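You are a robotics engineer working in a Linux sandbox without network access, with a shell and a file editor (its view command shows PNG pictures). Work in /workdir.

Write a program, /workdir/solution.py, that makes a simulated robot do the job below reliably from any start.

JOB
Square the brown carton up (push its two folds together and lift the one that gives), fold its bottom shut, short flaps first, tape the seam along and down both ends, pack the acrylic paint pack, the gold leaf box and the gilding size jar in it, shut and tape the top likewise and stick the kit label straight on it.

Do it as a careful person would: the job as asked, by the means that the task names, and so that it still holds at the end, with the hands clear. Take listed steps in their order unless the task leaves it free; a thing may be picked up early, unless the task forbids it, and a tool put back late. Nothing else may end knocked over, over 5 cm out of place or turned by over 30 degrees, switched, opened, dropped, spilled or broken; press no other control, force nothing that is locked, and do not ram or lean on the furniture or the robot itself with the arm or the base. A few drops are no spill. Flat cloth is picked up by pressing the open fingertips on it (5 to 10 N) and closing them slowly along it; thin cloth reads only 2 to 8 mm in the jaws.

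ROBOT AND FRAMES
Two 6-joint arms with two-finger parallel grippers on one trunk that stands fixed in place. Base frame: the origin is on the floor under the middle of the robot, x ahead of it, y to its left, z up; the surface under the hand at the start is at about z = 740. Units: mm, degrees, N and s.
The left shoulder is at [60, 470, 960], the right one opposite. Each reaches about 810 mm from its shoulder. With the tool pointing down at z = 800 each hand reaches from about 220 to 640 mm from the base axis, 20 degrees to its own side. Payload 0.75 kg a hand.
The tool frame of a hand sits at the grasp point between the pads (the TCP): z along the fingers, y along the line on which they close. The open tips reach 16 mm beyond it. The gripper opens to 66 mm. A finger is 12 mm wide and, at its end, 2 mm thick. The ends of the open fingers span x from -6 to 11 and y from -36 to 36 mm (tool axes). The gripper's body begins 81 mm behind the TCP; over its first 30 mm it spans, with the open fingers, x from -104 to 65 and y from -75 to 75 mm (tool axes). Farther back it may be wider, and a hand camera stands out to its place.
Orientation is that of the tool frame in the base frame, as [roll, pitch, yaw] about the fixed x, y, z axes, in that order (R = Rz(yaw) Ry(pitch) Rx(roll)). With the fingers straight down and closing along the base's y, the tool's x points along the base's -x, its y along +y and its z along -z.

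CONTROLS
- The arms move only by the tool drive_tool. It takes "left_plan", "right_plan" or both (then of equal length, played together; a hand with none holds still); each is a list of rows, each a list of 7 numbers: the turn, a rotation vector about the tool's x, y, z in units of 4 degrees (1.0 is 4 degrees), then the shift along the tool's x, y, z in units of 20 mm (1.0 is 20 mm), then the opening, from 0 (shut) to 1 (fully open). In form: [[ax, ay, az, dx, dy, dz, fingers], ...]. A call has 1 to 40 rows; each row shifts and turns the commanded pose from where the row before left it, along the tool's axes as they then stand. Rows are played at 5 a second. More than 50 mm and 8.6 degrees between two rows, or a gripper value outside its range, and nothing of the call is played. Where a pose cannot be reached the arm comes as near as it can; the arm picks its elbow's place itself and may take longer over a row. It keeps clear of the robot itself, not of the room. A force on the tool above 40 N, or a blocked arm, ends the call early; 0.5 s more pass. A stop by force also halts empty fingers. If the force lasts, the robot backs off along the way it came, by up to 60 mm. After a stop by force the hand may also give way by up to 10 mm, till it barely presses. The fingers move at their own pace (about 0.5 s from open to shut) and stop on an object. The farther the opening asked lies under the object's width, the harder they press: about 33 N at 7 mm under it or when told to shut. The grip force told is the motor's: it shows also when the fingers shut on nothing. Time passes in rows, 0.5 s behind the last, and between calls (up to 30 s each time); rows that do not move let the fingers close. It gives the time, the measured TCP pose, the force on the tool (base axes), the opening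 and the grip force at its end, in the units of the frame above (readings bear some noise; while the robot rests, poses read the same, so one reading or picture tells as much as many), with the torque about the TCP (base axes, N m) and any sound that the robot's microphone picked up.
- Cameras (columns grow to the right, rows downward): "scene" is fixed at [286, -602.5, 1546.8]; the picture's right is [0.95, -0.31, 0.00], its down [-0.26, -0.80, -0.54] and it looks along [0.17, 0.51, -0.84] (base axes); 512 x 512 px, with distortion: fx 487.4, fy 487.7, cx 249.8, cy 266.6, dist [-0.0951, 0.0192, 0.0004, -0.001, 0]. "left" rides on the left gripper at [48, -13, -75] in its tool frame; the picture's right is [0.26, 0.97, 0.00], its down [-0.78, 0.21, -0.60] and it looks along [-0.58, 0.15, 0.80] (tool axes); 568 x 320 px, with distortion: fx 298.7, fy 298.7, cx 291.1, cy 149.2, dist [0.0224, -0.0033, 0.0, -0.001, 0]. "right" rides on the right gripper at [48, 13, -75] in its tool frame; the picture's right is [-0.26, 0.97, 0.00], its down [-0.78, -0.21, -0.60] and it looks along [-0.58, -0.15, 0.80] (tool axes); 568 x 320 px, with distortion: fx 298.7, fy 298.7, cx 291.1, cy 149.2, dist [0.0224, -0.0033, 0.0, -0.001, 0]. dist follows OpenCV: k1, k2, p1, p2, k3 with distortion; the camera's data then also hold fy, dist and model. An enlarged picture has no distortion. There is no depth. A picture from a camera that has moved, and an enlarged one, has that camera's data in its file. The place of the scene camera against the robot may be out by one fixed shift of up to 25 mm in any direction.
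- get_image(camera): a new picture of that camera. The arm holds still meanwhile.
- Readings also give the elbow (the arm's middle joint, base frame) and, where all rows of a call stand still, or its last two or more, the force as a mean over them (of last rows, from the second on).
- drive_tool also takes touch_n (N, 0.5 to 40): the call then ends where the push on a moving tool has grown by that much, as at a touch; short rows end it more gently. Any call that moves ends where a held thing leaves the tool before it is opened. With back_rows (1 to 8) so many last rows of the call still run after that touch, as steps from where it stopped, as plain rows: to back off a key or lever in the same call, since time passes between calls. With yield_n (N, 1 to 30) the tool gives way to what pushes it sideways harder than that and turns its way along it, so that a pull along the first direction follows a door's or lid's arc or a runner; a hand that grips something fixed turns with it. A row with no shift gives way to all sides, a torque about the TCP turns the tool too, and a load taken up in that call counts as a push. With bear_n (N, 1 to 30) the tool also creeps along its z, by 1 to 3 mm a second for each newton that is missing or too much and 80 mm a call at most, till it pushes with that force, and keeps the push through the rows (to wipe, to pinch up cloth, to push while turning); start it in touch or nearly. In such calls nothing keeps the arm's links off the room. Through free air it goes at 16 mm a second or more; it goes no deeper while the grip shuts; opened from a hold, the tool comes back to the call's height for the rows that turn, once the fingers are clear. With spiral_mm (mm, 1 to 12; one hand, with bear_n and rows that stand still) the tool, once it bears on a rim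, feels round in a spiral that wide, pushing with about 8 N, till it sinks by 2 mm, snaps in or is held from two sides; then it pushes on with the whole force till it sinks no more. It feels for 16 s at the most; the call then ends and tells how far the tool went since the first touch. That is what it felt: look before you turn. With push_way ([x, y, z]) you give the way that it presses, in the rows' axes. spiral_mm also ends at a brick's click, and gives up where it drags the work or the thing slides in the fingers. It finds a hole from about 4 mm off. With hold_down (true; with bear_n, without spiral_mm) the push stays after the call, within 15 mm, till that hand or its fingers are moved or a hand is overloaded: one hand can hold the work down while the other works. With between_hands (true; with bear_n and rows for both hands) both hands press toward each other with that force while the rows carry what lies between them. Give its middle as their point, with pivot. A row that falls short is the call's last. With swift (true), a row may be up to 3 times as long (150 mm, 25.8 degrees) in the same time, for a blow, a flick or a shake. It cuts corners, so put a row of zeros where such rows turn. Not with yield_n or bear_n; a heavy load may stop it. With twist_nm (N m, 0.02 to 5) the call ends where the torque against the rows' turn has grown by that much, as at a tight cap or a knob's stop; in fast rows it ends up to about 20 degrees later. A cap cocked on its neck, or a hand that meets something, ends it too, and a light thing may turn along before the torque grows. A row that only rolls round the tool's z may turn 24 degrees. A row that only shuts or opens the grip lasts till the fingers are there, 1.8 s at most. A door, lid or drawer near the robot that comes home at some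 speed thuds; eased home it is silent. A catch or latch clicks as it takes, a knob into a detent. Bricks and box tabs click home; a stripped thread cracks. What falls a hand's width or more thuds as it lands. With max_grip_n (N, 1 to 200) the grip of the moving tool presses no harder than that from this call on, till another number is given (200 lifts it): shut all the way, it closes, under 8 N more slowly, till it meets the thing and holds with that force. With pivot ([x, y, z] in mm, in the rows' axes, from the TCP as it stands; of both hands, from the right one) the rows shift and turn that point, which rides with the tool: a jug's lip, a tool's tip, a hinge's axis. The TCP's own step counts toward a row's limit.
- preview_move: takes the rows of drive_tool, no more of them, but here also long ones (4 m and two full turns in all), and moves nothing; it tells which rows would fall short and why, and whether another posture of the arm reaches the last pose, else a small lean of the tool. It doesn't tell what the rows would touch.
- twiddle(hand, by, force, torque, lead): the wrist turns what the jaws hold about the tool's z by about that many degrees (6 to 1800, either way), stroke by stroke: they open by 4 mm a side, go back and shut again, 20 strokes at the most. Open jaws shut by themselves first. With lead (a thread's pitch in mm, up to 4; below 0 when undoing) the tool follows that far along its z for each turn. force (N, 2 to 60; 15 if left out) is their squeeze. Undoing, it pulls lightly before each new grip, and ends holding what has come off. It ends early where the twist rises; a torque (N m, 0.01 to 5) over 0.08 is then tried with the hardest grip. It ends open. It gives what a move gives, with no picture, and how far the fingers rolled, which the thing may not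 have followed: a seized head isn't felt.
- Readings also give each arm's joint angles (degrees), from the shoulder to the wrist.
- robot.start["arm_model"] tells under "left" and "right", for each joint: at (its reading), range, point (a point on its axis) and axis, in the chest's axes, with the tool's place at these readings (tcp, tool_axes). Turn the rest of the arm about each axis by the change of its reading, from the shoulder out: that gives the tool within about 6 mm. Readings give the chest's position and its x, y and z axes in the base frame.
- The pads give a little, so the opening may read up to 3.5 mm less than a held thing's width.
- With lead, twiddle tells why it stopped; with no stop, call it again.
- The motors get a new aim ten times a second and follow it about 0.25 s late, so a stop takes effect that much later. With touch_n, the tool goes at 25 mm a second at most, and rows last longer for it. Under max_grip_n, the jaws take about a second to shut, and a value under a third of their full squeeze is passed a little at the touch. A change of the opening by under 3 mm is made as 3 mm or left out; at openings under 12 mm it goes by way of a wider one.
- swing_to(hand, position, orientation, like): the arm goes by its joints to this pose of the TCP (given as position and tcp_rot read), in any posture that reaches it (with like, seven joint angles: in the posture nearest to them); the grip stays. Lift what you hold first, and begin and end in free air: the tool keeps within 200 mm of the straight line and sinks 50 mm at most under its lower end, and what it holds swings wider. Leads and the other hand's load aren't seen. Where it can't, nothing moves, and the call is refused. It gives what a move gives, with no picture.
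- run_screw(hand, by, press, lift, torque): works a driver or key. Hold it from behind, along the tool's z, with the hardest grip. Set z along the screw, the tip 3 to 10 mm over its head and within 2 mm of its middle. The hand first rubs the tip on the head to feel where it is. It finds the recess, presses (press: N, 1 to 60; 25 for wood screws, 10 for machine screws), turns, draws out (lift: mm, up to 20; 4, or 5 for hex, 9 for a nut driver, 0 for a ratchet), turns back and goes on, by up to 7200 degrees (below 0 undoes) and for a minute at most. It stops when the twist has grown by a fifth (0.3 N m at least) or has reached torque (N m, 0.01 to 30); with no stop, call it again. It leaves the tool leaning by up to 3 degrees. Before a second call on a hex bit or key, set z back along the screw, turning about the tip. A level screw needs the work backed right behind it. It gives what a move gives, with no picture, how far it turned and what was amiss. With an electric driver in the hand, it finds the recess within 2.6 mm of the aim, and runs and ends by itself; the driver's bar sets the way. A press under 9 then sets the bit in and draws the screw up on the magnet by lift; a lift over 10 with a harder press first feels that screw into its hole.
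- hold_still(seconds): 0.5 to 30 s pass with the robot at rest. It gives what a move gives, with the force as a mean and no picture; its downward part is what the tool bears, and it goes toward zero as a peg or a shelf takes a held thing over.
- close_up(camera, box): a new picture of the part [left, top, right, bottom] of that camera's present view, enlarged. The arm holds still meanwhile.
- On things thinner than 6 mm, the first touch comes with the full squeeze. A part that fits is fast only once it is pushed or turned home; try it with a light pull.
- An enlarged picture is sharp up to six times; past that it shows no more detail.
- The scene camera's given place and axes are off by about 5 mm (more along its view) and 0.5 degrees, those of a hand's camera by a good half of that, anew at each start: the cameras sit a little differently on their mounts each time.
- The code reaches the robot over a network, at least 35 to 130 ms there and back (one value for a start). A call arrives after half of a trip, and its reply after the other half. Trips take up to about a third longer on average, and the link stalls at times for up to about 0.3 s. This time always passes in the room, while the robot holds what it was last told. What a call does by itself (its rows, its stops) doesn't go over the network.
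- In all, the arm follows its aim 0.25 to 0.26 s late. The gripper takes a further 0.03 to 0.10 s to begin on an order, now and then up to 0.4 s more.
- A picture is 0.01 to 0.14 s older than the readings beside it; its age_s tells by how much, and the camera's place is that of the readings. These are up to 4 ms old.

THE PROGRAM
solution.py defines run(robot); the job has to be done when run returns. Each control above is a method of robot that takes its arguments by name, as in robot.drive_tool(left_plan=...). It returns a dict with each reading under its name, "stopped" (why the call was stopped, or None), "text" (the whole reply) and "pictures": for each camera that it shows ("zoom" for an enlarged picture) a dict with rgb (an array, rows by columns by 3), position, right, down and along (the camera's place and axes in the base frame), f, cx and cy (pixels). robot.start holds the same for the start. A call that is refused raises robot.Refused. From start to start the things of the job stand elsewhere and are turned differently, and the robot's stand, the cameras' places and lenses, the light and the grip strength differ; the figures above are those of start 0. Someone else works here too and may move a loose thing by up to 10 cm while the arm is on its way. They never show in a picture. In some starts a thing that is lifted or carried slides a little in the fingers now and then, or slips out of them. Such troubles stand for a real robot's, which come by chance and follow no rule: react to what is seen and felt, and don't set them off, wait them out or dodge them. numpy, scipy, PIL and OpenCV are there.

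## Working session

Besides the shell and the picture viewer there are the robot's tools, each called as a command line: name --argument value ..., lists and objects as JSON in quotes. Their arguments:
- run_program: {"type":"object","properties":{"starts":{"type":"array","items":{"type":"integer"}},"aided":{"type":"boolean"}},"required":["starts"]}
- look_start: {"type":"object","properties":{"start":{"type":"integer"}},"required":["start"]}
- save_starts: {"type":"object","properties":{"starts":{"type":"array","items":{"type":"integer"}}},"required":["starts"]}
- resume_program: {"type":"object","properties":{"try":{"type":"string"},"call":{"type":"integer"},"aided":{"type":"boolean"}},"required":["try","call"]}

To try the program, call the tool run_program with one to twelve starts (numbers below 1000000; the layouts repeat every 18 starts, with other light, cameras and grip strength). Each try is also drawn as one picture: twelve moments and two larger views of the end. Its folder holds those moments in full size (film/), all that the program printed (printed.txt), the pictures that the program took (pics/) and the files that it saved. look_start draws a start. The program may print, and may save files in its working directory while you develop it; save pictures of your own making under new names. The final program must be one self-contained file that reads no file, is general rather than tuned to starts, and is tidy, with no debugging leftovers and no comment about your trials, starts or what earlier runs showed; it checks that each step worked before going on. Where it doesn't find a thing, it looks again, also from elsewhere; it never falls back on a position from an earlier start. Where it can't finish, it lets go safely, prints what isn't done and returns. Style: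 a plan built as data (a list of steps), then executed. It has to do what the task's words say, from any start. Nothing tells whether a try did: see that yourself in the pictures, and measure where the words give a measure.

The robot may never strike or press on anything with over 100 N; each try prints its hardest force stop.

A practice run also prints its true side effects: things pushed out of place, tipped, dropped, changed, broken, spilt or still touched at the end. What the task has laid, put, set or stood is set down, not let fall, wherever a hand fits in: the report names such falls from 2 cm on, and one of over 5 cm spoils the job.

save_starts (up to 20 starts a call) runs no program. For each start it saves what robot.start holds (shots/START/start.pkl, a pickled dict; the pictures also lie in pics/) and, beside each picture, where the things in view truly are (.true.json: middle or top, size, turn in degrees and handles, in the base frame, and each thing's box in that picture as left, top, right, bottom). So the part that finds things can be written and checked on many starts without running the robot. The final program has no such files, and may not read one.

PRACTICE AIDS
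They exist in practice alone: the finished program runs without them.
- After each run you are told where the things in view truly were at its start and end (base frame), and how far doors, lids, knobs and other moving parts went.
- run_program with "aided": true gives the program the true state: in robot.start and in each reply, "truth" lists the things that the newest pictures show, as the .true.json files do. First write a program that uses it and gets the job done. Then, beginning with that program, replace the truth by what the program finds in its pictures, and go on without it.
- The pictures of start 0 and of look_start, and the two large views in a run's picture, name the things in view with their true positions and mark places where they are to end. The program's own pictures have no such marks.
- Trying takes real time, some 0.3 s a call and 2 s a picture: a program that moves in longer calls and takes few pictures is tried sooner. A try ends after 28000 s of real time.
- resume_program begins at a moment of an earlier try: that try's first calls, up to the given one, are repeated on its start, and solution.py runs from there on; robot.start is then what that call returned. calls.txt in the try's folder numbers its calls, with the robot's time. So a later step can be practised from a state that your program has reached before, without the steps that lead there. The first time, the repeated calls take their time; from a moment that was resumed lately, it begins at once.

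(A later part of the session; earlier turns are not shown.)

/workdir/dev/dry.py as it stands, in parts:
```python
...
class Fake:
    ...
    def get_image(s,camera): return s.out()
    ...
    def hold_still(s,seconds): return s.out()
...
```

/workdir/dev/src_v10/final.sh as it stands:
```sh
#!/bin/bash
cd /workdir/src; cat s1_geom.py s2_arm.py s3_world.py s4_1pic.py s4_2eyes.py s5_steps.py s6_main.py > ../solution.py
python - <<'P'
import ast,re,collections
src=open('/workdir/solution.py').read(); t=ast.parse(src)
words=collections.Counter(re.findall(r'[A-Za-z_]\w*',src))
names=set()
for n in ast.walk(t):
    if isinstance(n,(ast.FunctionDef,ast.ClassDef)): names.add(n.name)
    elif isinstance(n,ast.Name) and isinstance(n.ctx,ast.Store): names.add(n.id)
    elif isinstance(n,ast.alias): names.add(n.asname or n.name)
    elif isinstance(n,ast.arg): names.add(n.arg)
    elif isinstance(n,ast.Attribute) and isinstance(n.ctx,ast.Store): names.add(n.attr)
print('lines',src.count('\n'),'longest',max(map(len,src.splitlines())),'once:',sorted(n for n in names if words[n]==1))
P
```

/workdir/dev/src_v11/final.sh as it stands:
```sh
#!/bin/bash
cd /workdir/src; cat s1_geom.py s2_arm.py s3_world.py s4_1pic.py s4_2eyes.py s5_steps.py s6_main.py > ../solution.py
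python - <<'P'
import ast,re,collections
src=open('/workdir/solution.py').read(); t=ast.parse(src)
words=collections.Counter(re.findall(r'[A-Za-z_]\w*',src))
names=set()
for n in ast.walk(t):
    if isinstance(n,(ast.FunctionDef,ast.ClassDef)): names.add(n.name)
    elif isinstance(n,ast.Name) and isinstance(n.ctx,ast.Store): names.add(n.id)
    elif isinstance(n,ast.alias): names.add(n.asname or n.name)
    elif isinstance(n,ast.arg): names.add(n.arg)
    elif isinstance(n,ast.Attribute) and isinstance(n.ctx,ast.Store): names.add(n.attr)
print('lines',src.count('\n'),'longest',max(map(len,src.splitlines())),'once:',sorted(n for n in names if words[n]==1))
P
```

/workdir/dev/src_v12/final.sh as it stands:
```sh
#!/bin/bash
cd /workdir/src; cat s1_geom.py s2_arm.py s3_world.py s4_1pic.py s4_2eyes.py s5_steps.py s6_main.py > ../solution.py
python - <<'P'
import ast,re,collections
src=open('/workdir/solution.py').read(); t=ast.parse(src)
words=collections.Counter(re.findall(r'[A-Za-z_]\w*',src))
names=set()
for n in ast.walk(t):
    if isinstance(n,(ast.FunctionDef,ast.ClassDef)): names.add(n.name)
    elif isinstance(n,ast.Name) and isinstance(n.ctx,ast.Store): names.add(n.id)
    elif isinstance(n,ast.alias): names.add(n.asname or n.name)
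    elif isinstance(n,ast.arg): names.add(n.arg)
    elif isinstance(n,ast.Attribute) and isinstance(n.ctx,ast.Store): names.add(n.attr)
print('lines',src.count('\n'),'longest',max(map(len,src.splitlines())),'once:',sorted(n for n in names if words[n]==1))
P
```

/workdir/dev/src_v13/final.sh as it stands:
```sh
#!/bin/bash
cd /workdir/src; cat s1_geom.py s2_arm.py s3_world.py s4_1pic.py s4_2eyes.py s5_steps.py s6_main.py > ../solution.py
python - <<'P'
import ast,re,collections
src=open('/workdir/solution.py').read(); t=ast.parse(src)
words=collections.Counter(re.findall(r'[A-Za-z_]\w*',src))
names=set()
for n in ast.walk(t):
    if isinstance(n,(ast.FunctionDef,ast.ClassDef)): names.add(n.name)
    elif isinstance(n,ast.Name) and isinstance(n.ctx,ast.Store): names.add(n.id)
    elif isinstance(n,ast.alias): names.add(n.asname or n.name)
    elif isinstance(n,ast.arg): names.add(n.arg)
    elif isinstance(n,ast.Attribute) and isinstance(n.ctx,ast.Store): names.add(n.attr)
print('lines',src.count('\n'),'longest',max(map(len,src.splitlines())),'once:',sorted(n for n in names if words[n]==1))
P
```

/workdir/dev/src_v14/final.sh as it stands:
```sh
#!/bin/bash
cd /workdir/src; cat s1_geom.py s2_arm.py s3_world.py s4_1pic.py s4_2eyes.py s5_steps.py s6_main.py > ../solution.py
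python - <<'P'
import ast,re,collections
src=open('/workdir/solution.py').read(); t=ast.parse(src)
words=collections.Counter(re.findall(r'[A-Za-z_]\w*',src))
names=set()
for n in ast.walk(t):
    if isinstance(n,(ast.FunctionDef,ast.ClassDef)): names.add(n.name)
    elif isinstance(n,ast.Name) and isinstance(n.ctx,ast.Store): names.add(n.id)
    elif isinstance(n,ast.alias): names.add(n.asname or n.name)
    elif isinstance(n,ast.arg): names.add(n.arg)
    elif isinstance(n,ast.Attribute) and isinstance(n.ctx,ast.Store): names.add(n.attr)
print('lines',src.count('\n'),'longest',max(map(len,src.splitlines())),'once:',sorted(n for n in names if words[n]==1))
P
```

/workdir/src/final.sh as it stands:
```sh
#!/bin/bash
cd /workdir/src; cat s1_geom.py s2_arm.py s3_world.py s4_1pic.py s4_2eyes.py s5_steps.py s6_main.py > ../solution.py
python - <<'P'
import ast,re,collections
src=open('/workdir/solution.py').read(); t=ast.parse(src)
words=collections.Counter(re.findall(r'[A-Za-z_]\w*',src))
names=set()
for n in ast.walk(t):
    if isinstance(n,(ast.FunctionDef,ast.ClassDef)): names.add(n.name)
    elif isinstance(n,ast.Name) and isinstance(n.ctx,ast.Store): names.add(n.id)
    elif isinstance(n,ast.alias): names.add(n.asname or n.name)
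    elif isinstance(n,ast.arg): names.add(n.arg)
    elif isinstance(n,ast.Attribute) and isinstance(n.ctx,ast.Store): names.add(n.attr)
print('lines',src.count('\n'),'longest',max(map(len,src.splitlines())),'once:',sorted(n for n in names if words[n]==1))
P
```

View /workdir/v/a.jpg

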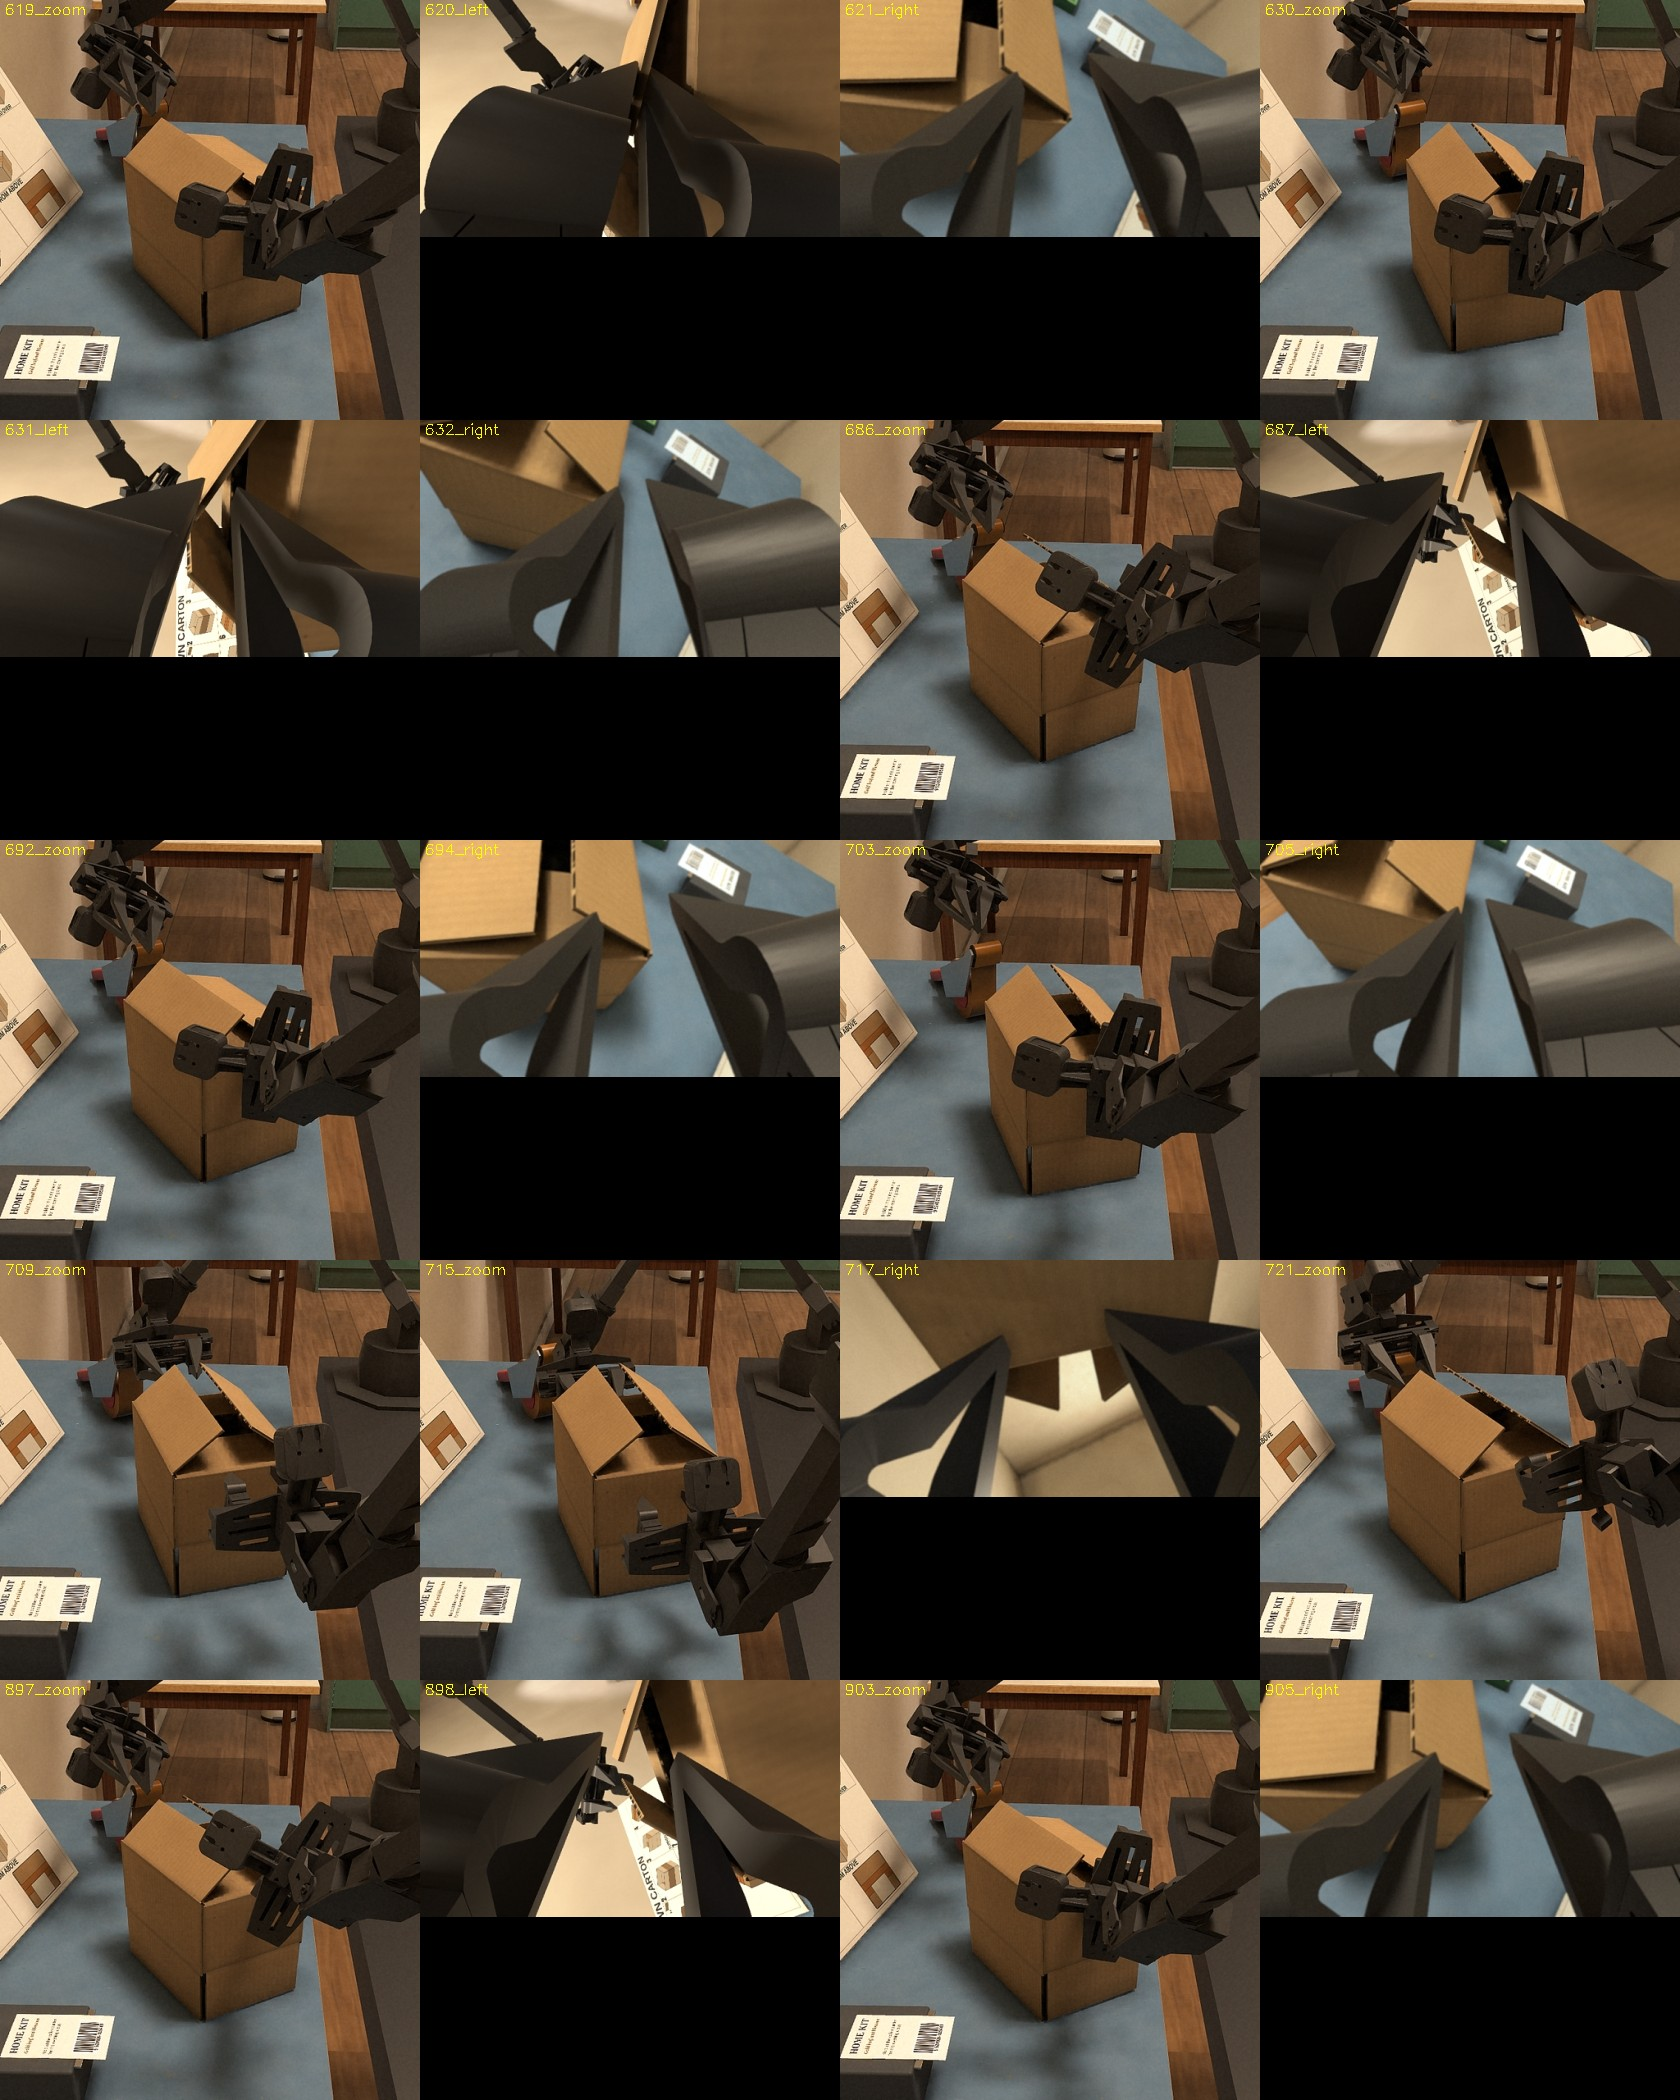

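```bash
cd /workdir; sed -n 1,30p src/s5_steps.py; cat > solution.py <<'P'
def run(robot):
    s = robot.start
    print(s["text"][:1500])
    for c in ("scene", "right", "left"):
        r = robot.get_image(camera=c)
    r = robot.hold_still(seconds=0.5)
    print({k: v for k, v in r.items() if k.startswith("right")})
    for t in r.get("truth", []):
        if "gun" in t["name"]:
            print(t)
P
```

```text
# ---------------------------------------------------------------------------- shared moves

class Grasp(NamedTuple):
    """How a hand holds a thing."""
    arm: Arm
    pose: np.ndarray    # of the hand, in the thing's frame
    width: float
    opening: float      # with which the hand comes to the thing
    squeeze: float
    load: Load

    @property
    def holds(self):
        return self.arm.width > self.width - 4


class Job:
    """The robot at work, with what it knows and what it holds."""

    def __init__(self, robot):
        self.rig = Rig(robot)
        self.scene = Scene()
        self.eyes = Eyes(self.rig, self.scene)
        self.left, self.right = self.rig.arms
        self.held = None        # a thing in hand, the grasp, and the pose it was taken from
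        self.homes = {}         # where things that have slipped were taken from
        self.holds_flaps = False    # which spring open when they are let go
        self.retries = 0        # of the present step

    def begin(self, *tracks):
```

resume_program --try "115_start3009" --call 320 --aided true

```text
start 3009: the program ran to its end; ended at 654 s after 4 calls; force stops 0; side effects: kit carton back bottom is still touched; kit carton front bottom is still touched; picture: runs/116_start3009/film.png
truly, at the start (base frame, mm): brown carton middle [368.0, -118.0, 742.0], turned -62.0 degrees; acrylic paint pack middle [390.0, 236.0, 754.0], turned -79.0 degrees; brown carton inside top [329.0, -139.0, 818.0], turned -62.0 degrees; gold leaf box middle [362.0, 88.0, 756.0], turned -61.0 degrees; gilding size jar middle [454.0, 45.0, 760.0], turned 97.0 degrees; kit label middle [533.0, 110.0, 815.0], turned -88.0 degrees; brown carton left wall middle [354.0, -92.0, 748.0], turned to 2.0 degrees (shut 90.0, open 0.0); brown carton left top flap middle [428.0, -51.0, 748.0], turned to 0.0 degrees (shut 90.0, open 0.0); brown carton front top flap middle [446.0, -76.0, 742.0], turned to 0.0 degrees (shut 90.0, open 0.0); brown carton left bottom flap middle [279.0, -132.0, 748.0], turned to 0.0 degrees (shut 90.0, open 0.0); brown carton back wall middle [439.0, -250.0, 751.0], turned to 178.0 degrees (shut 90.0, open 0.0); brown carton front bottom flap middle [290.0, -160.0, 742.0], turned to 0.0 degrees (shut 90.0, open 0.0); brown carton back top flap middle [518.0, -208.0, 751.0], turned to 0.0 degrees (shut 90.0, open 0.0); brown carton back bottom flap middle [361.0, -292.0, 751.0], turned to 0.0 degrees (shut 90.0, open 0.0);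 label feeder middle [559.0, 111.0, 777.0], turned -88.0 degrees; red tape gun middle [432.0, -470.0, 769.0], turned -12.0 degrees
truly, at the end (base frame, mm): brown carton middle [297.0, -194.0, 866.0], turned -58.0 degrees; acrylic paint pack middle [390.0, 236.0, 754.0], turned -79.0 degrees; brown carton inside top [362.0, -153.0, 911.0], turned -58.0 degrees; gold leaf box middle [301.0, 409.0, 756.0], turned 0.0 degrees; gilding size jar middle [396.0, 406.0, 761.0], turned -114.0 degrees; kit label middle [533.0, 110.0, 815.0], turned -88.0 degrees; brown carton left bottom flap middle [326.0, -99.0, 913.0], turned to 90.0 degrees (shut 90.0, open 0.0); brown carton front bottom flap middle [329.0, -174.0, 917.0], turned to 90.3 degrees (shut 90.0, open 0.0); brown carton left wall middle [308.0, -65.0, 866.0], turned to 87.4 degrees (shut 90.0, open 0.0); brown carton back bottom flap middle [398.0, -139.0, 917.0], turned to 90.3 degrees (shut 90.0, open 0.0); brown carton back wall middle [431.0, -119.0, 866.0], turned to 92.6 degrees (shut 90.0, open 0.0); brown carton right bottom flap middle [401.0, -214.0, 913.0], turned to 90.0 degrees (shut 90.0, open 0.0); brown carton left top flap middle [308.0, -65.0, 781.0], turned to 0.0 degrees (shut 90.0, open 0.0); brown carton front top flap middle [295.0, -195.0, 778.0], turned to -2.7 degrees (shut 90.0, open 0.0); brown carton right wall middle [420.0, -247.0, 866.0], turned to 87.4 degrees (shut 90.0, open 0.0); brown carton back top flap middle [429.0, -120.0, 778.0], turned to 3.4 degrees (shut 90.0, open 0.0)
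truly, parts that move: brown carton left wall turns from 90 (shut) to 0 (open) degrees: 2 at the start, 2 to 133.5 on the way, 87.4 at the end; brown carton left top flap turns from 90 (shut) to 0 (open) degrees: 0 at the start, 0 to 0 on the way, 0 at the end; brown carton front top flap turns from 90 (shut) to 0 (open) degrees: 0 at the start, -2.7 to 0.8 on the way, -2.7 at the end; brown carton left bottom flap turns from 90 (shut) to 0 (open) degrees: 0 at the start, 0 to 122.1 on the way, 90 at the end; brown carton back wall turns from 90 (shut) to 0 (open) degrees: 178 at the start, 46.5 to 178 on the way, 92.6 at the end; brown carton front bottom flap turns from 90 (shut) to 0 (open) degrees: 0 at the start, 0 to 90.3 on the way, 90.3 at the end; brown carton back top flap turns from 90 (shut) to 0 (open) degrees: 0 at the start, -0.9 to 3.4 on the way, 3.4 at the end; brown carton back bottom flap turns from 90 (shut) to 0 (open) degrees: 0 at the start, -0.8 to 90.3 on the way, 90.3 at the end
time: 652.4
left_position: [320.0, -99.0, 939.9]
left_tcp_rot: [-175.4, 40.3, 113.8]
left_force: [-2.6, 1.3, 18.0]
left_wrist_torque: [0.02, -0.22, 0.05]
left_gripper_width: 49.4
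left_grip_force: 0.0
left_joint angles: [63.4, 32.4, 0.0, 74.9, 11.7, 33.2, -12.0]
left_elbow: [154.1, 281.0, 1181.1]
right_position: [462.4, -321.6, 1059.2]
right_tcp_rot: [171.4, 43.9, -155.2]
right_force: [-0.4, 1.3, 0.5]
right_wrist_torque: [-0.03, 0.06, -0.05]
right_gripper_width: 12.5
right_grip_force: 0.1
right_joint angles: [12.4, -10.4, 0.0, 112.8, 27.7, 39.2, -31.5]
right_elbow: [64.1, -468.8, 1266.1]
right joints allow a turn about the tool's z of: [200.0, -140.0]
chest position: [0.0, 0.0, 960.1]
chest axes: [[1.0, 0.0, 0.0002], [0.0, 1.0, -0.0001], [-0.0002, 0.0001, 1.0]]
heard: thud
{'right_position': [462.4, -321.4, 1059.2], 'right_tcp_rot': [171.4, 44.0, -155.1], 'right_force': [-1.5, 1.0, 1.1], 'right_mean force': [-0.76, 0.6, 0.73], 'right_wrist_torque': [-0.04, 0.0, -0.04], 'right_gripper_width': 0.0, 'right_grip_force': 25.6, 'right_joint angles': [12.4, -10.4, 0.0, 112.8, 27.8, 39.2, -31.7], 'right_elbow': [64.1, -468.8, 1266.1]}
```

```bash
cd /workdir; src/final.sh; grep -l "held thing left" runs/*/printed.txt | while read f; do echo "$f: $(grep 'held thing left' $f | cut -c1-90 | tr '\n' '|') notdone=$(grep -c 'Not done' $f)"; done; cat src/s4_2eyes.py
```

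```text
lines 2967 longest 118 once: ['__getitem__']
runs/088_start60/printed.txt: Setback at 'tape the bottom': a move was stopped: stopped in row 30 (right hand): the held| notdone=5
runs/093_start73/printed.txt: Setback at 'square the carton up': a move was stopped: stopped in row 6 (left hand): the h| notdone=0
runs/096_start90/printed.txt: Setback at 'lay the flat carton ready': a move was stopped: stopped in row 6 (left hand): | notdone=0
runs/096_start91/printed.txt: Setback at 'square the carton up': a move was stopped: stopped in row 6 (left hand): the h|Setback at 'tape the bottom': a move was stopped: stopped in row 6 (right hand): the held | notdone=0
runs/098_start107/printed.txt: Setback at 'square the carton up': a move was stopped: stopped in row 6 (left hand): the h| notdone=0
runs/098_start96/printed.txt: Setback at 'pack the acrylic paint pack': a move was stopped: stopped in row 7 (left hand)| notdone=0
runs/102_start111/printed.txt: Setback at 'tape the bottom': a move was stopped: stopped in row 7 (right hand): the held | notdone=0
runs/102_start115/printed.txt: Setback at 'tape the bottom': a move was stopped: stopped in row 6 (right hand): the held | notdone=0
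runs/102_start98/printed.txt: Setback at 'pack the gilding size jar': a move was stopped: stopped in row 6 (left hand): | notdone=0
runs/107_start114/printed.txt: Setback at 'pack the gold leaf box': a move was stopped: stopped in row 5 (left hand): the| notdone=0
runs/107_start126/printed.txt: Setback at 'stand it top up': a move was stopped: stopped in row 6 (left hand): the held t| notdone=0
runs/107_start128/printed.txt: Setback at 'tape the bottom': a move was stopped: stopped in row 5 (right hand): the held | notdone=0
runs/110_start138/printed.txt: Setback at 'pack the gold leaf box': a move was stopped: stopped in row 1 (left hand): the| notdone=0
runs/112_start1025/printed.txt: Setback at 'pack the acrylic paint pack': a move was stopped: stopped in row 6 (left hand)| notdone=0
runs/113_start1086/printed.txt: Setback at 'tape the bottom': a move was stopped: stopped in row 6 (right hand): the held | notdone=0
# ---------------------------------------------------------------------------- looking

TABLE_LOW, TABLE_HIGH = vec(220, -720), vec(900, 480)       # where things may lie
LOOKOUTS = (((400, 80), (420, 280), (460, -470), (600, -200)),
            ((540, 180), (320, 200), (350, -600), (400, -250)),
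            ((420, -60), (540, 380), (560, -580), (620, -20)))
LOOKS = np.array([aim(toward, dip, roll) for toward in range(0, 360, 30)
                  for dip in (42, 56, 70, 84) for roll in range(0, 360, 45)])
RESTS = [vec(inward, lean, elbow, 0, 75, 0) for inward in (10, -25, -60, -85)
         for lean, elbow in ((-35, 125), (-15, 95), (-50, 150))]
JOINT_ERROR, HAND_CAMERA_ERROR, SCENE_CAMERA_ERROR = (
    vec(1, 1, 1, 2.5, 2.5, 2.5), vec(2, 2, 3, .3, .3, .3), vec(14, 14, 14, .5, .5, .5))
SLIGHT = 400.0      # area by which a shape may disagree with the pictures
SLIPPAGE = vec(8, 2, 8, 4, 10, 4)       # how far a thing may shift and turn about the pads' middle


def extent(thing):
    """The middle of the thing, and how far it reaches from there."""
    corners = np.vstack([box.dots(1e3) for box in thing.boxes()])
    middle = (corners.min(0) + corners.max(0)) / 2
    return middle, np.linalg.norm(corners - middle, axis=1).max()


def offset_between(first, second):
    """How far apart two estimates of a thing are, at the most."""
    corners = np.vstack([box.dots(1e3) for box in first.boxes()])
    return np.linalg.norm(place(second.pose @ invert(first.pose), corners) - corners, axis=1).max()


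class Sighting(NamedTuple):
    thing: object
    fit: Fit

    def tell(self, thing, roughly=False):
        """If the sighting is good enough, let the thing be as it was seen."""
        good = self.fit.sure or (roughly and self.fit.share > SURE and self.fit.matched > 4)
        if good:
            vars(thing).update(vars(self.thing))
        return good


def best_sighting(sightings):
    return max(sightings, key=lambda sighting: sighting.fit.score, default=None)


class Eyes:
    """Finds the things with the cameras, moving the arms to see or to let see."""

    def __init__(self, rig, scene):
        self.rig, self.scene = rig, scene
        shots = rig.robot.start["pictures"]
        self.fixed = Camera("scene", None, shots["scene"])
        self.hands = {arm: Camera(arm.name, arm, shots[arm.name]) for arm in rig.arms}
        self.wide = Picture(self.fixed, shots["scene"], self.body())

    def body(self):
        return np.vstack([arm.body(Load()) for arm in self.rig.arms])

    def snap(self, camera):
        shot = self.rig.call("get_image", camera=camera.name)["pictures"][camera.name]
        return Picture(camera, shot, self.body())

    def zoom(self, point, radius):
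        """The fixed camera's picture of what lies round the point."""
        local = place(invert(self.wide.pose), point)
        limit = len(self.wide.shown)
        half = np.clip(self.wide.lens[0, 0] * radius / local[2], limit / 10, limit / 2)
        spot = self.wide.pixels(local).clip(half, limit - half)
        reply = self.rig.call("close_up", camera="scene", box=np.r_[spot - half, spot + half].round().tolist())
        return Picture(self.fixed, reply["pictures"]["zoom"], self.body())

    def glance(self, point, radius):
        """Pictures from those cameras that see the point as the arms stand."""
        def sees(arm):
            local = place(invert(arm.pose @ self.hands[arm].mount), point)
            return local[2] < 550 and np.hypot(*local[:2]) < .7 * local[2] + radius

        return [self.zoom(point, radius + 100)] + [
            self.snap(camera) for arm, camera in self.hands.items() if sees(arm)]

    def viewpoints(self, arm, point, distances):
        """Joint angles, clear of everything, with which the hand's camera looks at the point."""
        poses = np.vstack([shift(*point) @ LOOKS @ back(distance) for distance in distances])
        joints = arm.solve(poses @ invert(self.hands[arm].mount))[0]
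        joints = joints[((joints > JOINT_LOW + 10) & (joints < JOINT_HIGH - 10)).all(1)
                        & (joints[:, 2] > 30) & (np.abs(joints[:, 3]) < 100) & (joints[:, 4] > 20)]
        return self.clear(arm, joints)

    def clear(self, arm, joints):
        balls = arm.balls(joints, 1.0)
        return joints[(self.scene.room().gaps(balls, strict=True) > 35)
                      & (ball_gaps(balls, self.rig.other(arm).body()) > 50)]

    def take_place(self, arm, choices, point, radius):
        """Go to the nearest of the joint angles that leave the fixed camera its view."""
        eye = origin(self.wide.pose)
        rays = point + radius * np.vstack([NOWHERE, np.eye(3), -np.eye(3)[:2]]) - eye
        balls = arm.balls(choices, 1.0)
        aside = np.linalg.norm(np.cross(balls[..., None, :3] - eye, unit(rays)), axis=-1)
        blocked = (aside < balls[..., 3:] + 10).any(1).mean(1)
        costs = sweep(choices - arm.joints) + 1200 * blocked
        for joints in choices[np.argsort(costs)[:4]]:
            with suppress(NoWay):
                return self.rig.travel(arm, joints, self.scene.room(), 1.0)
        raise NoWay(f"the {arm.name} arm cannot get to a place to look from")

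    def rest(self, arm, point, radius=150):
        self.take_place(arm, self.clear(arm, np.array(RESTS)), point, radius)

    def face(self, arm, point, radius):
        """A picture of what lies round the point from that hand; none if it cannot get there."""
        choices = self.viewpoints(arm, point, np.maximum(vec(1.7, 2.2, 2.7) * radius, 250))
        if not len(choices):
            self.rest(arm, point, radius)
            return []
        self.take_place(arm, choices, point, radius)
        return [self.snap(self.hands[arm])]

    def inspect(self, arm, point, outward):
        """Close pictures of the point from several places, all as nearly `outward` of it as can be."""
        choices = self.viewpoints(arm, point, (220, 270, 330))
        eyes = origin(arm.hand(choices) @ self.hands[arm].mount)
        ranked = choices[np.argsort(-unit(eyes - point) @ outward)]
        for group in np.array_split(ranked[:30], 3):
            with suppress(NoWay):
                self.take_place(arm, group, point, 0)
                yield self.snap(self.hands[arm])

    def watchers(self, y):
        """The free arms that can look at that part of the table."""
        return [arm for arm in self.rig.arms if arm.is_free and arm.side * y > -300]

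    def views(self, point, radius):
        pictures = [picture for arm in self.watchers(point[1]) for picture in self.face(arm, point, radius)]
        return pictures + [self.zoom(point, radius + 100)]

    def surroundings(self, thing):
        return [self.scene.table] + ROBOT_BOXES + self.scene.boxes(thing)

    def refine(self, thing, pictures):
        """The nearest match. For a close fit, the fixed camera gets some slack, so that the hands' decide."""
        def sketch(values):
            self.fixed.error = error + np.r_[values[-2:], np.zeros(4)]
            return thing.varied(values[:-2]).boxes()

        error, slack = self.fixed.error, vec(6, 6) * thing.close_fit
        result = fit(pictures, sketch, np.r_[thing.spread, slack], (16, 9, 5, 3), self.surroundings(thing))
        self.fixed.error = error
        return Sighting(thing.varied(result.values[:-2]), result)

    def locate(self, thing, pictures, low=TABLE_LOW, high=TABLE_HIGH):
        """Matches for the thing between two corners on the table."""
        others = self.scene.boxes(thing)
        motions = search(pictures, thing.boxes(), self.surroundings(thing), low, high,
                         thing.turns, thing.grain)
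        sightings = [self.refine(thing.at(motion @ thing.pose), pictures) for motion in motions]
        return [sighting for sighting in sightings
                if gaps(as_balls(origin(sighting.thing.boxes()[0].pose)[None]), others) > 14]

    def near_by(self, thing, pictures):
        """The best match for the thing in the shape it is believed to have."""
        spot, best = origin(thing.boxes()[0].pose)[:2], self.refine(thing, pictures)
        if best.fit.share < .8:
            best = best_sighting([best] + self.locate(thing, pictures, spot - 150, spot + 150))
        return best if best.fit.share > .88 else self.refine(best.thing, pictures)

    def reshape(self, best, pictures):
        """Try other shapes for as long as they account for more of what the pictures show."""
        middle, radius = extent(best.thing)
        seen = Silhouette(pictures, middle, radius + 90, *self.surroundings(best.thing))

        def misfit(thing):
            return seen.misfit(thing.boxes())

        while best.thing.rivals() and misfit(best.thing) > SLIGHT:
            best = self.refine(best.thing, pictures)
            rival = max((self.refine(shape, pictures) for shape in sorted(best.thing.rivals(), key=misfit)[:10]),
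                        key=lambda sighting: sighting.fit.share - misfit(sighting.thing) / 5e3)
            if misfit(rival.thing) > .8 * misfit(best.thing) - SLIGHT / 2:
                break
            best = rival
        return best

    def sight(self, postures, pictures):
        """The best match for a thing in the first of the postures or, while that is poor, in the others."""
        sightings = []
        for guess in postures:
            sighting = self.near_by(guess, pictures)
            if not sightings or sighting.fit.share > SURE:
                sightings.append(self.reshape(sighting, pictures))
            if best_sighting(sightings).fit.share > (.9 if guess.close_fit else PLAIN):
                break
        return best_sighting(sightings)

    def find(self, thing, all_round=False):
        """Bring what is believed about the thing up to date, by a glance if that will do."""
        sighting = self.sight([thing], self.glance(*extent(thing)))
        if all_round or not sighting.fit.plain:
            guess = sighting.thing if sighting.fit.sure else thing
            sighting = self.sight(guess.postures(), self.views(*extent(guess)))
        if not sighting.tell(thing):
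            self.discover([thing])

    def update(self, thing):
        """Correct what is believed about the thing by what shows as the arms stand."""
        self.near_by(thing, self.glance(*extent(thing))).tell(thing)

    def in_hand(self, thing, arm, grip):
        """The thing's pose as the cameras show it in the hand, which took it with the pose `grip`."""
        def held(values):
            return thing.at(arm.pose @ back(PADS) @ nudge(values) @ invert(grip @ back(PADS)))

        result = fit(self.glance(*extent(held(np.zeros(6)))), lambda values: held(values).boxes(),
                     SLIPPAGE, (25, 16, 9, 5, 3, 3), BACKDROP)
        return Sighting(held(result.values), result)

    def confirm(self, thing, tolerance, leniency):
        """Whether the thing is where it is believed to be, by what shows as the arms stand. For a close
        fit, even a single edge is worth heeding."""
        sighting = self.refine(thing, self.glance(*extent(thing)))
        near = offset_between(thing, sighting.thing) < tolerance + leniency + sighting.fit.doubt
        sighting.tell(thing, roughly=thing.close_fit)
        hidden = sighting.fit.shown < min(12, 4 + 3 * sighting.fit.matched + leniency)
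        return hidden or (near and sighting.fit.share > SURE - .09 * leniency)

    def discover(self, things, pictures=()):
        """Search the whole table for the things, from ever more places."""
        missing, pictures = list(things), list(pictures)
        for spots in LOOKOUTS:
            for x, y in spots:
                arm = self.rig.left if y > -100 else self.rig.right
                if arm.is_free:
                    pictures += self.face(arm, vec(x, y, TABLE), 160)
            pictures.append(self.snap(self.fixed))
            for thing in list(missing):
                best = best_sighting(sighting for posture in thing.postures()
                                     for sighting in self.locate(posture, pictures))
                if best and (self.sight([best.thing], pictures).tell(thing)
                             or self.sight([best.thing], self.views(*extent(best.thing))).tell(thing)):
                    missing = [other for other in missing if other is not thing]
            if not missing:
                return pictures
        raise Trouble("cannot find the " + " and the ".join(thing.name for thing in missing))

    def table_edges(self, pictures):
        """How near and how far to the left the table shows."""
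        xs, ys = np.arange(150, 900, 5.0), np.arange(-900, 650, 5.0)
        grid = np.stack(np.meshgrid(xs, ys, [TABLE], indexing="ij"), -1)[:, :, 0]
        shows = np.any([picture.shares("table", grid) > .6 for picture in pictures], 0)
        return xs[shows.sum(1) > 40].min(), ys[shows.sum(0) > 20].max()

    def calibration_views(self, arm, point, count=10):
        """Pictures of what lies at the point from postures that differ much."""
        self.rest(self.rig.other(arm), point)
        choices, chosen = self.viewpoints(arm, point, (300, 350, 400, 470)), [arm.joints]
        for _ in range(min(count, len(choices))):
            apart = np.linalg.norm((choices[:, None] - chosen) * vec(2, 2, 1.5, 1, 1, .6), axis=-1)
            chosen.append(choices[apart.min(1).argmax()])
        chosen, pictures = chosen[1:], []
        while chosen:
            joints = chosen.pop(np.argmin(sweep(np.array(chosen) - arm.joints)))
            with suppress(NoWay):
                self.rig.travel(arm, joints, self.scene.room(), 1.0)
                pictures.append(self.snap(self.hands[arm]))
        return pictures

    def calibrate(self, carton, pictures):
        """Find the errors of joints and cameras with which all pictures show one flat carton."""
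        def sketch(values):
            rows = values[12:].reshape(5, 6).copy()
            self.fixed.error = rows[0]
            for i, (arm, camera) in enumerate(self.hands.items()):
                arm.offsets, camera.error = rows[1 + i], rows[3 + i]
            return carton.varied(values[:12]).boxes()

        spread = np.r_[2 * carton.spread, SCENE_CAMERA_ERROR, JOINT_ERROR, JOINT_ERROR,
                       HAND_CAMERA_ERROR, HAND_CAMERA_ERROR]
        result = fit(pictures, sketch, spread, (55, 40, 25, 14, 8, 5, 3, 3), self.surroundings(carton))
        sketch(result.values)
        for arm in self.rig.arms:
            arm.start_afresh()
        return carton.varied(result.values[:12])

    def spot_flat_carton(self):
        """Roughly where the flat carton lies; the cameras need not agree yet."""
        guess = Carton.lying(shift(z=TABLE), FLAT)
        for x, y in ((430, -130), (450, -280), (450, 20)):
            pictures = self.views(vec(x, y, TABLE), 190)
            best = best_sighting(s for picture in pictures for s in self.locate(guess, [picture]))
            if best and best.fit.sure:
                return best.thing
        raise Trouble("cannot find the flat carton")

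    def survey(self):
        """Calibrate arms and cameras on the flat carton, then find everything else."""
        scene, arms = self.scene, self.rig.arms
        for arm in arms:
            self.rig.swing(arm, arm.joints)
        carton = self.spot_flat_carton()
        middle = origin(carton.pose)
        pictures = [picture for arm in arms for picture in self.calibration_views(arm, middle)]
        self.rest(self.rig.right, middle)
        pictures.append(self.zoom(middle, 230))
        carton = self.calibrate(carton, pictures)
        scene.near_edge, _ = self.table_edges(pictures)
        scene.carton = self.calibrate(carton, pictures)
        require(self.refine(scene.carton, pictures).fit.share > .8, "the pictures of the flat carton do not agree")
        paint, box, jar = scene.items
        things = [scene.feeder, scene.gun, scene.leaflet, paint, jar, box]
        scene.near_edge, scene.left_edge = self.table_edges(pictures + self.discover(things, pictures[::3]))
        scene.unseen = []
```

```bash
cd /workdir; sed -n 135,280p src/s3_world.py
```

```text
    @property
    def stands_on_bottom(self):
        return self.stands and self.flaps[1].min() > 60

    def is_under(self, point):
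        return (np.abs(place(invert(self.pose), point)[:2]) < (LENGTH / 2, WIDTH / 2)).all()

    @property
    def spread(self):
        """How far a look may correct the place, the heading, the shear and each flap."""
        if self.shear < AJAR:
            return np.r_[15, 15, 8, np.zeros(9)]
        loose = (self.flaps < 60) * (vec(12, 1.5) if self.stands else vec(4, 4))[:, None]
        return np.r_[15, 15, 8, 4, loose.ravel()]

    def at(self, pose):
        return replace(self, pose=pose)

    def varied(self, values):
        shear = self.shear + values[3]
        if self.stands:
            pose = shift(*values[:2]) @ self.pose @ rot_z(values[2])
        else:
            pose = Carton.lying(shift(*values[:2]) @ self.base @ rot_z(values[2]), shear).pose
        return Carton(pose, shear, self.flaps + values[4:].reshape(2, 4))

    def rivals(self):
        if not self.stands:
            return [Carton.lying(self.base, shear) for shear in (FLAT, *range(12, 125, 13))
                    if abs(shear - self.shear) > 6 and self.flaps.max() < 45]
        free = [[NEAR], [FAR], [NEAR, FAR]] + [[LEFT], [RIGHT]] * bool(self.flaps[0, [NEAR, FAR]].max() < 30)
        return [self.with_flaps(walls, angle) for walls in free for angle in (-30, 5, SPRUNG, 90)
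                if np.abs(angle - self.flaps[0, walls]).min() > 20]

    def postures(self):
        """As it is believed to be, sheared otherwise, or as it was before its last quarter turn."""
        unturned = self.tipped(-90).moved_to(*origin(self.pose)[:2], heading(self.pose)).upright()
        return [self] + ([] if self.stands else self.rivals()[:8:2]) + [unturned] * bool(self.shear > 60)

    def moved_to(self, x, y, toward):
        """The carton on the table at that place, its left end pointing toward that azimuth."""
        height = WIDTH / 2 + CARD
        if self.stands:
            height = LONG_HINGE + (CARD / 2 if self.upright().flaps[1].min() > 45 else FLAP)
        turned = rot_z(wrap(toward - heading(self.pose), 180))[:3, :3] @ self.pose[:3, :3]
        pose = shift(x, y, TABLE + height)
        pose[:3, :3] = turned
        return self.at(pose)

    def tipped(self, angle=90):
        """Turned so that what is uppermost goes away from the robot."""
        return self.at(self.pose @ rot_x(angle * np.sign(self.pose[1, 0])))

    def with_flaps(self, walls, angle):
        flaps = self.flaps.copy()
        flaps[0, list(walls)] = angle
        return replace(self, flaps=flaps)

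    def sprung(self):
        return self.with_flaps((NEAR, FAR), np.minimum(self.flaps[0, [NEAR, FAR]], SPRUNG))

    def upright(self):
        """The same carton; if it stands, described with z upward and x to the left."""
        carton = self
        if not carton.stands:
            return carton
        if carton.pose[2, 2] < 0:
            carton = Carton(carton.pose @ rot_x(180), 180 - carton.shear,
                            carton.flaps[::-1, [NEAR, LEFT, FAR, RIGHT]])
        if abs(wrap(heading(carton.pose) - 105)) > 90:
            carton = Carton(carton.pose @ rot_z(180), carton.shear, np.roll(carton.flaps, 2, 1))
        return carton

    def boxes(self):
        """For each wall: the wall, its flap at +z and its flap at -z."""
        along, across = X * LENGTH / 2, vec(cos(self.shear), sin(self.shear), 0) * WIDTH / 2
        sides = ((-across, 0), (along, self.shear), (across, 180), (-along, self.shear + 180))
        panels = []
        for wall, (middle, direction) in enumerate(sides):
            width, hinge, flap = ((WIDTH, SHORT_HINGE, SHORT_FLAP) if wall % 2
                                  else (LENGTH, LONG_HINGE, LONG_FLAP))
            plane = self.pose @ shift(*middle) @ rot_z(direction) @ shift(y=-CARD / 2)
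            panels.append(Box(plane, vec(width / 2, CARD / 2, hinge), "card"))
            for end, angle in zip((1, -1), self.flaps[:, wall]):
                pose = plane @ shift(z=end * hinge) @ rot_x(-end * angle) @ shift(z=end * FLAP / 2)
                panels.append(Box(pose, vec(flap, CARD, FLAP) / 2, "card"))
        return panels


class Room:
    """What the arms must keep off. Outside of routes, fingers and loads may reach the table.

    Loose boxes can be moved out of the way, so coming near them only leaves less to spare.
    """

    def __init__(self, boxes, loose=()):
        self.boxes, self.loose = ROBOT_BOXES + boxes, loose

    def loose_gaps(self, balls):
        return np.maximum(gaps(balls, self.loose), IN_THE_WAY) - 5

    def gaps(self, balls, strict=False):
        low = balls[..., FIRST_FOREARM_BALL:None if strict else FIRST_FINGER_BALL, :]
        balls = balls[..., FIRST_FOREARM_BALL:, :]
        return np.min([gaps(balls, self.boxes), self.loose_gaps(balls),
                       (low[..., 2] - low[..., 3]).min(-1) - TABLE], 0)


class Scene:
    """Where the things are believed to be."""

    def __init__(self):
        self.carton = None
        self.items = [Item.sized("acrylic paint pack", (110, 52, 28), "green", 0),
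                      Item.sized("gold leaf box", (85, 50, 32), "glossy", 28),
                      Item.sized("gilding size jar", (48, 48, 41), "pale", -45, is_round=True)]
        self.gun = Thing("tape gun", GUN, turns=80, height=GUN_HEIGHT)
        self.feeder = Thing("label feeder", FEEDER, turns=60)
        self.leaflet = Thing("leaflet", LEAFLET, grain=20, turns=20)
        self.unseen = UNSEEN
        self.near_edge, self.left_edge = 200.0, 500.0       # of the table

    @property
    def table(self):
        """As much of its top as is surely there."""
        return box_between((self.near_edge, self.left_edge - 1300, TABLE - 20),
                           (self.near_edge + 700, self.left_edge - 10, TABLE), "table")

    def things(self):
        return [thing for thing in (self.carton, self.gun, self.feeder, self.leaflet, *self.items)
                if thing is not None and thing.pose is not None]

    def loose_items(self):
        return [item for item in self.items if item.pose is not None]

    def packed_boxes(self, carton):
        return [item.box(carton.pose @ item.slot) for item in self.items if item.slot is not None]

    def boxes(self, *but):
        left_out = [thing.name for thing in but]
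        return [box for thing in self.things() if thing.name not in left_out for box in thing.boxes()]

    def room(self, *but):
        return Room(self.unseen + self.boxes(*but))
```

```bash
cd /workdir; cat > solution.py <<'P'
def run(robot):
    s = robot.start
    print({k: v for k, v in s.items() if k.startswith("right") or k == "time"})
    for c in ("right", "scene"):
        r = robot.get_image(camera=c)
    for t in r.get("truth", []):
        if "gun" in t["name"]:
            print(t)
    for i in range(6):
        r = robot.hold_still(seconds=1)
        print(r["time"], r["right_gripper_width"], r["right_grip_force"], r["right_force"], r["text"][-40:])
    r = robot.get_image(camera="right")
P
```

```text
(no output)
```

resume_program --try "115_start3009" --call 316 --aided true

```text
start 3009: the program ran to its end; ended at 659 s after 9 calls; force stops 0; side effects: kit carton back bottom is still touched; kit carton front bottom is still touched; kit gun is still touched; picture: runs/117_start3009/film.png
truly, at the start (base frame, mm): brown carton middle [368.0, -118.0, 742.0], turned -62.0 degrees; acrylic paint pack middle [390.0, 236.0, 754.0], turned -79.0 degrees; brown carton inside top [329.0, -139.0, 818.0], turned -62.0 degrees; gold leaf box middle [362.0, 88.0, 756.0], turned -61.0 degrees; gilding size jar middle [454.0, 45.0, 760.0], turned 97.0 degrees; kit label middle [533.0, 110.0, 815.0], turned -88.0 degrees; brown carton left wall middle [354.0, -92.0, 748.0], turned to 2.0 degrees (shut 90.0, open 0.0); brown carton left top flap middle [428.0, -51.0, 748.0], turned to 0.0 degrees (shut 90.0, open 0.0); brown carton front top flap middle [446.0, -76.0, 742.0], turned to 0.0 degrees (shut 90.0, open 0.0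); brown carton left bottom flap middle [279.0, -132.0, 748.0], turned to 0.0 degrees (shut 90.0, open 0.0); brown carton back wall middle [439.0, -250.0, 751.0], turned to 178.0 degrees (shut 90.0, open 0.0); brown carton front bottom flap middle [290.0, -160.0, 742.0], turned to 0.0 degrees (shut 90.0, open 0.0); brown carton back top flap middle [518.0, -208.0, 751.0], turned to 0.0 degrees (shut 90.0, open 0.0); brown carton back bottom flap middle [361.0, -292.0, 751.0], turned to 0.0 degrees (shut 90.0, open 0.0); label feeder middle [559.0, 111.0, 777.0], turned -88.0 degrees; red tape gun middle [432.0, -470.0, 769.0], turned -12.0 degrees
truly, at the end (base frame, mm): brown carton middle [297.0, -194.0, 866.0], turned -58.0 degrees; acrylic paint pack middle [390.0, 236.0, 754.0], turned -79.0 degrees; brown carton inside top [362.0, -154.0, 911.0], turned -58.0 degrees; gold leaf box middle [301.0, 409.0, 756.0], turned 0.0 degrees; gilding size jar middle [396.0, 406.0, 761.0], turned -114.0 degrees; kit label middle [533.0, 110.0, 815.0], turned -88.0 degrees; brown carton left bottom flap middle [326.0, -99.0, 913.0], turned to 90.0 degrees (shut 90.0, open 0.0); red tape gun middle [469.0, -328.0, 1013.0], turned 117.0 degrees; brown carton front bottom flap middle [329.0, -174.0, 917.0], turned to 90.3 degrees (shut 90.0, open 0.0); brown carton left wall middle [308.0, -65.0, 866.0], turned to 87.4 degrees (shut 90.0, open 0.0); brown carton back bottom flap middle [398.0, -139.0, 917.0], turned to 90.3 degrees (shut 90.0, open 0.0); brown carton back wall middle [431.0, -119.0, 866.0], turned to 92.6 degrees (shut 90.0, open 0.0); brown carton left top flap middle [308.0, -65.0, 781.0], turned to 0.0 degrees (shut 90.0, open 0.0); brown carton front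 top flap middle [295.0, -195.0, 778.0], turned to -2.7 degrees (shut 90.0, open 0.0); brown carton back top flap middle [429.0, -120.0, 778.0], turned to 3.4 degrees (shut 90.0, open 0.0); label feeder middle [559.0, 111.0, 777.0], turned -88.0 degrees
truly, parts that move: brown carton left wall turns from 90 (shut) to 0 (open) degrees: 2 at the start, 2 to 133.5 on the way, 87.4 at the end; brown carton left top flap turns from 90 (shut) to 0 (open) degrees: 0 at the start, 0 to 0 on the way, 0 at the end; brown carton front top flap turns from 90 (shut) to 0 (open) degrees: 0 at the start, -2.7 to 0.8 on the way, -2.7 at the end; brown carton left bottom flap turns from 90 (shut) to 0 (open) degrees: 0 at the start, 0 to 122.1 on the way, 90 at the end; brown carton back wall turns from 90 (shut) to 0 (open) degrees: 178 at the start, 46.5 to 178 on the way, 92.6 at the end; brown carton front bottom flap turns from 90 (shut) to 0 (open) degrees: 0 at the start, 0 to 90.3 on the way, 90.3 at the end; brown carton back top flap turns from 90 (shut) to 0 (open) degrees: 0 at the start, -0.9 to 3.4 on the way, 3.4 at the end; brown carton back bottom flap turns from 90 (shut) to 0 (open) degrees: 0 at the start, -0.8 to 90.3 on the way, 90.3 at the end
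{'time': 649.2, 'right_position': [459.5, -318.3, 1052.5], 'right_tcp_rot': [170.6, 42.9, -155.2], 'right_force': [-8.0, -2.5, -7.7], 'right_wrist_torque': [0.04, 0.2, 0.16], 'right_gripper_width': 21.8, 'right_grip_force': 33.2, 'right_joint angles': [12.8, -9.9, 0.0, 113.2, 28.0, 39.6, -31.6], 'right_elbow': [67.1, -467.8, 1266.1], "right joints allow a turn about the tool's z of": [200.0, -140.0]}
{'name': 'red tape gun', 'centre': [466.0, -329.0, 1011.0], 'size': [307.0, 125.0, 58.0], 'yaw': 120.0, 'tilt': 90, 'foot_top_z': [852.0, 1170.0], 'handles': [[462.0, -322.0, 1106.0]]}
650.9 21.8 32.6 [-7.4, -3.7, -6.5] , 1.0, -0.0001], [-0.0002, 0.0001, 1.0]]
652.4 21.8 33.5 [-6.5, -2.4, -6.6] , 1.0, -0.0001], [-0.0002, 0.0001, 1.0]]
654.0 21.8 33.2 [-7.3, -2.8, -5.4] , 1.0, -0.0001], [-0.0002, 0.0001, 1.0]]
655.5 21.8 33.0 [-5.8, -3.2, -5.1] , 1.0, -0.0001], [-0.0002, 0.0001, 1.0]]
657.1 21.8 33.2 [-5.1, -2.0, -4.9] , 1.0, -0.0001], [-0.0002, 0.0001, 1.0]]
658.6 21.8 33.5 [-4.7, -2.8, -5.5] , 1.0, -0.0001], [-0.0002, 0.0001, 1.0]]
```

```bash
cd /workdir; src/final.sh; ls runs/117_start3009/pics runs/116_start3009/pics | tail -30
```

```text
lines 2967 longest 118 once: ['__getitem__']
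runs/116_start3009/pics:
360_scene.json
360_scene.png
361_right.json
361_right.png
362_left.json
362_left.png

runs/117_start3009/pics:
356_right.json
356_right.png
357_scene.json
357_scene.png
364_right.json
364_right.png
```

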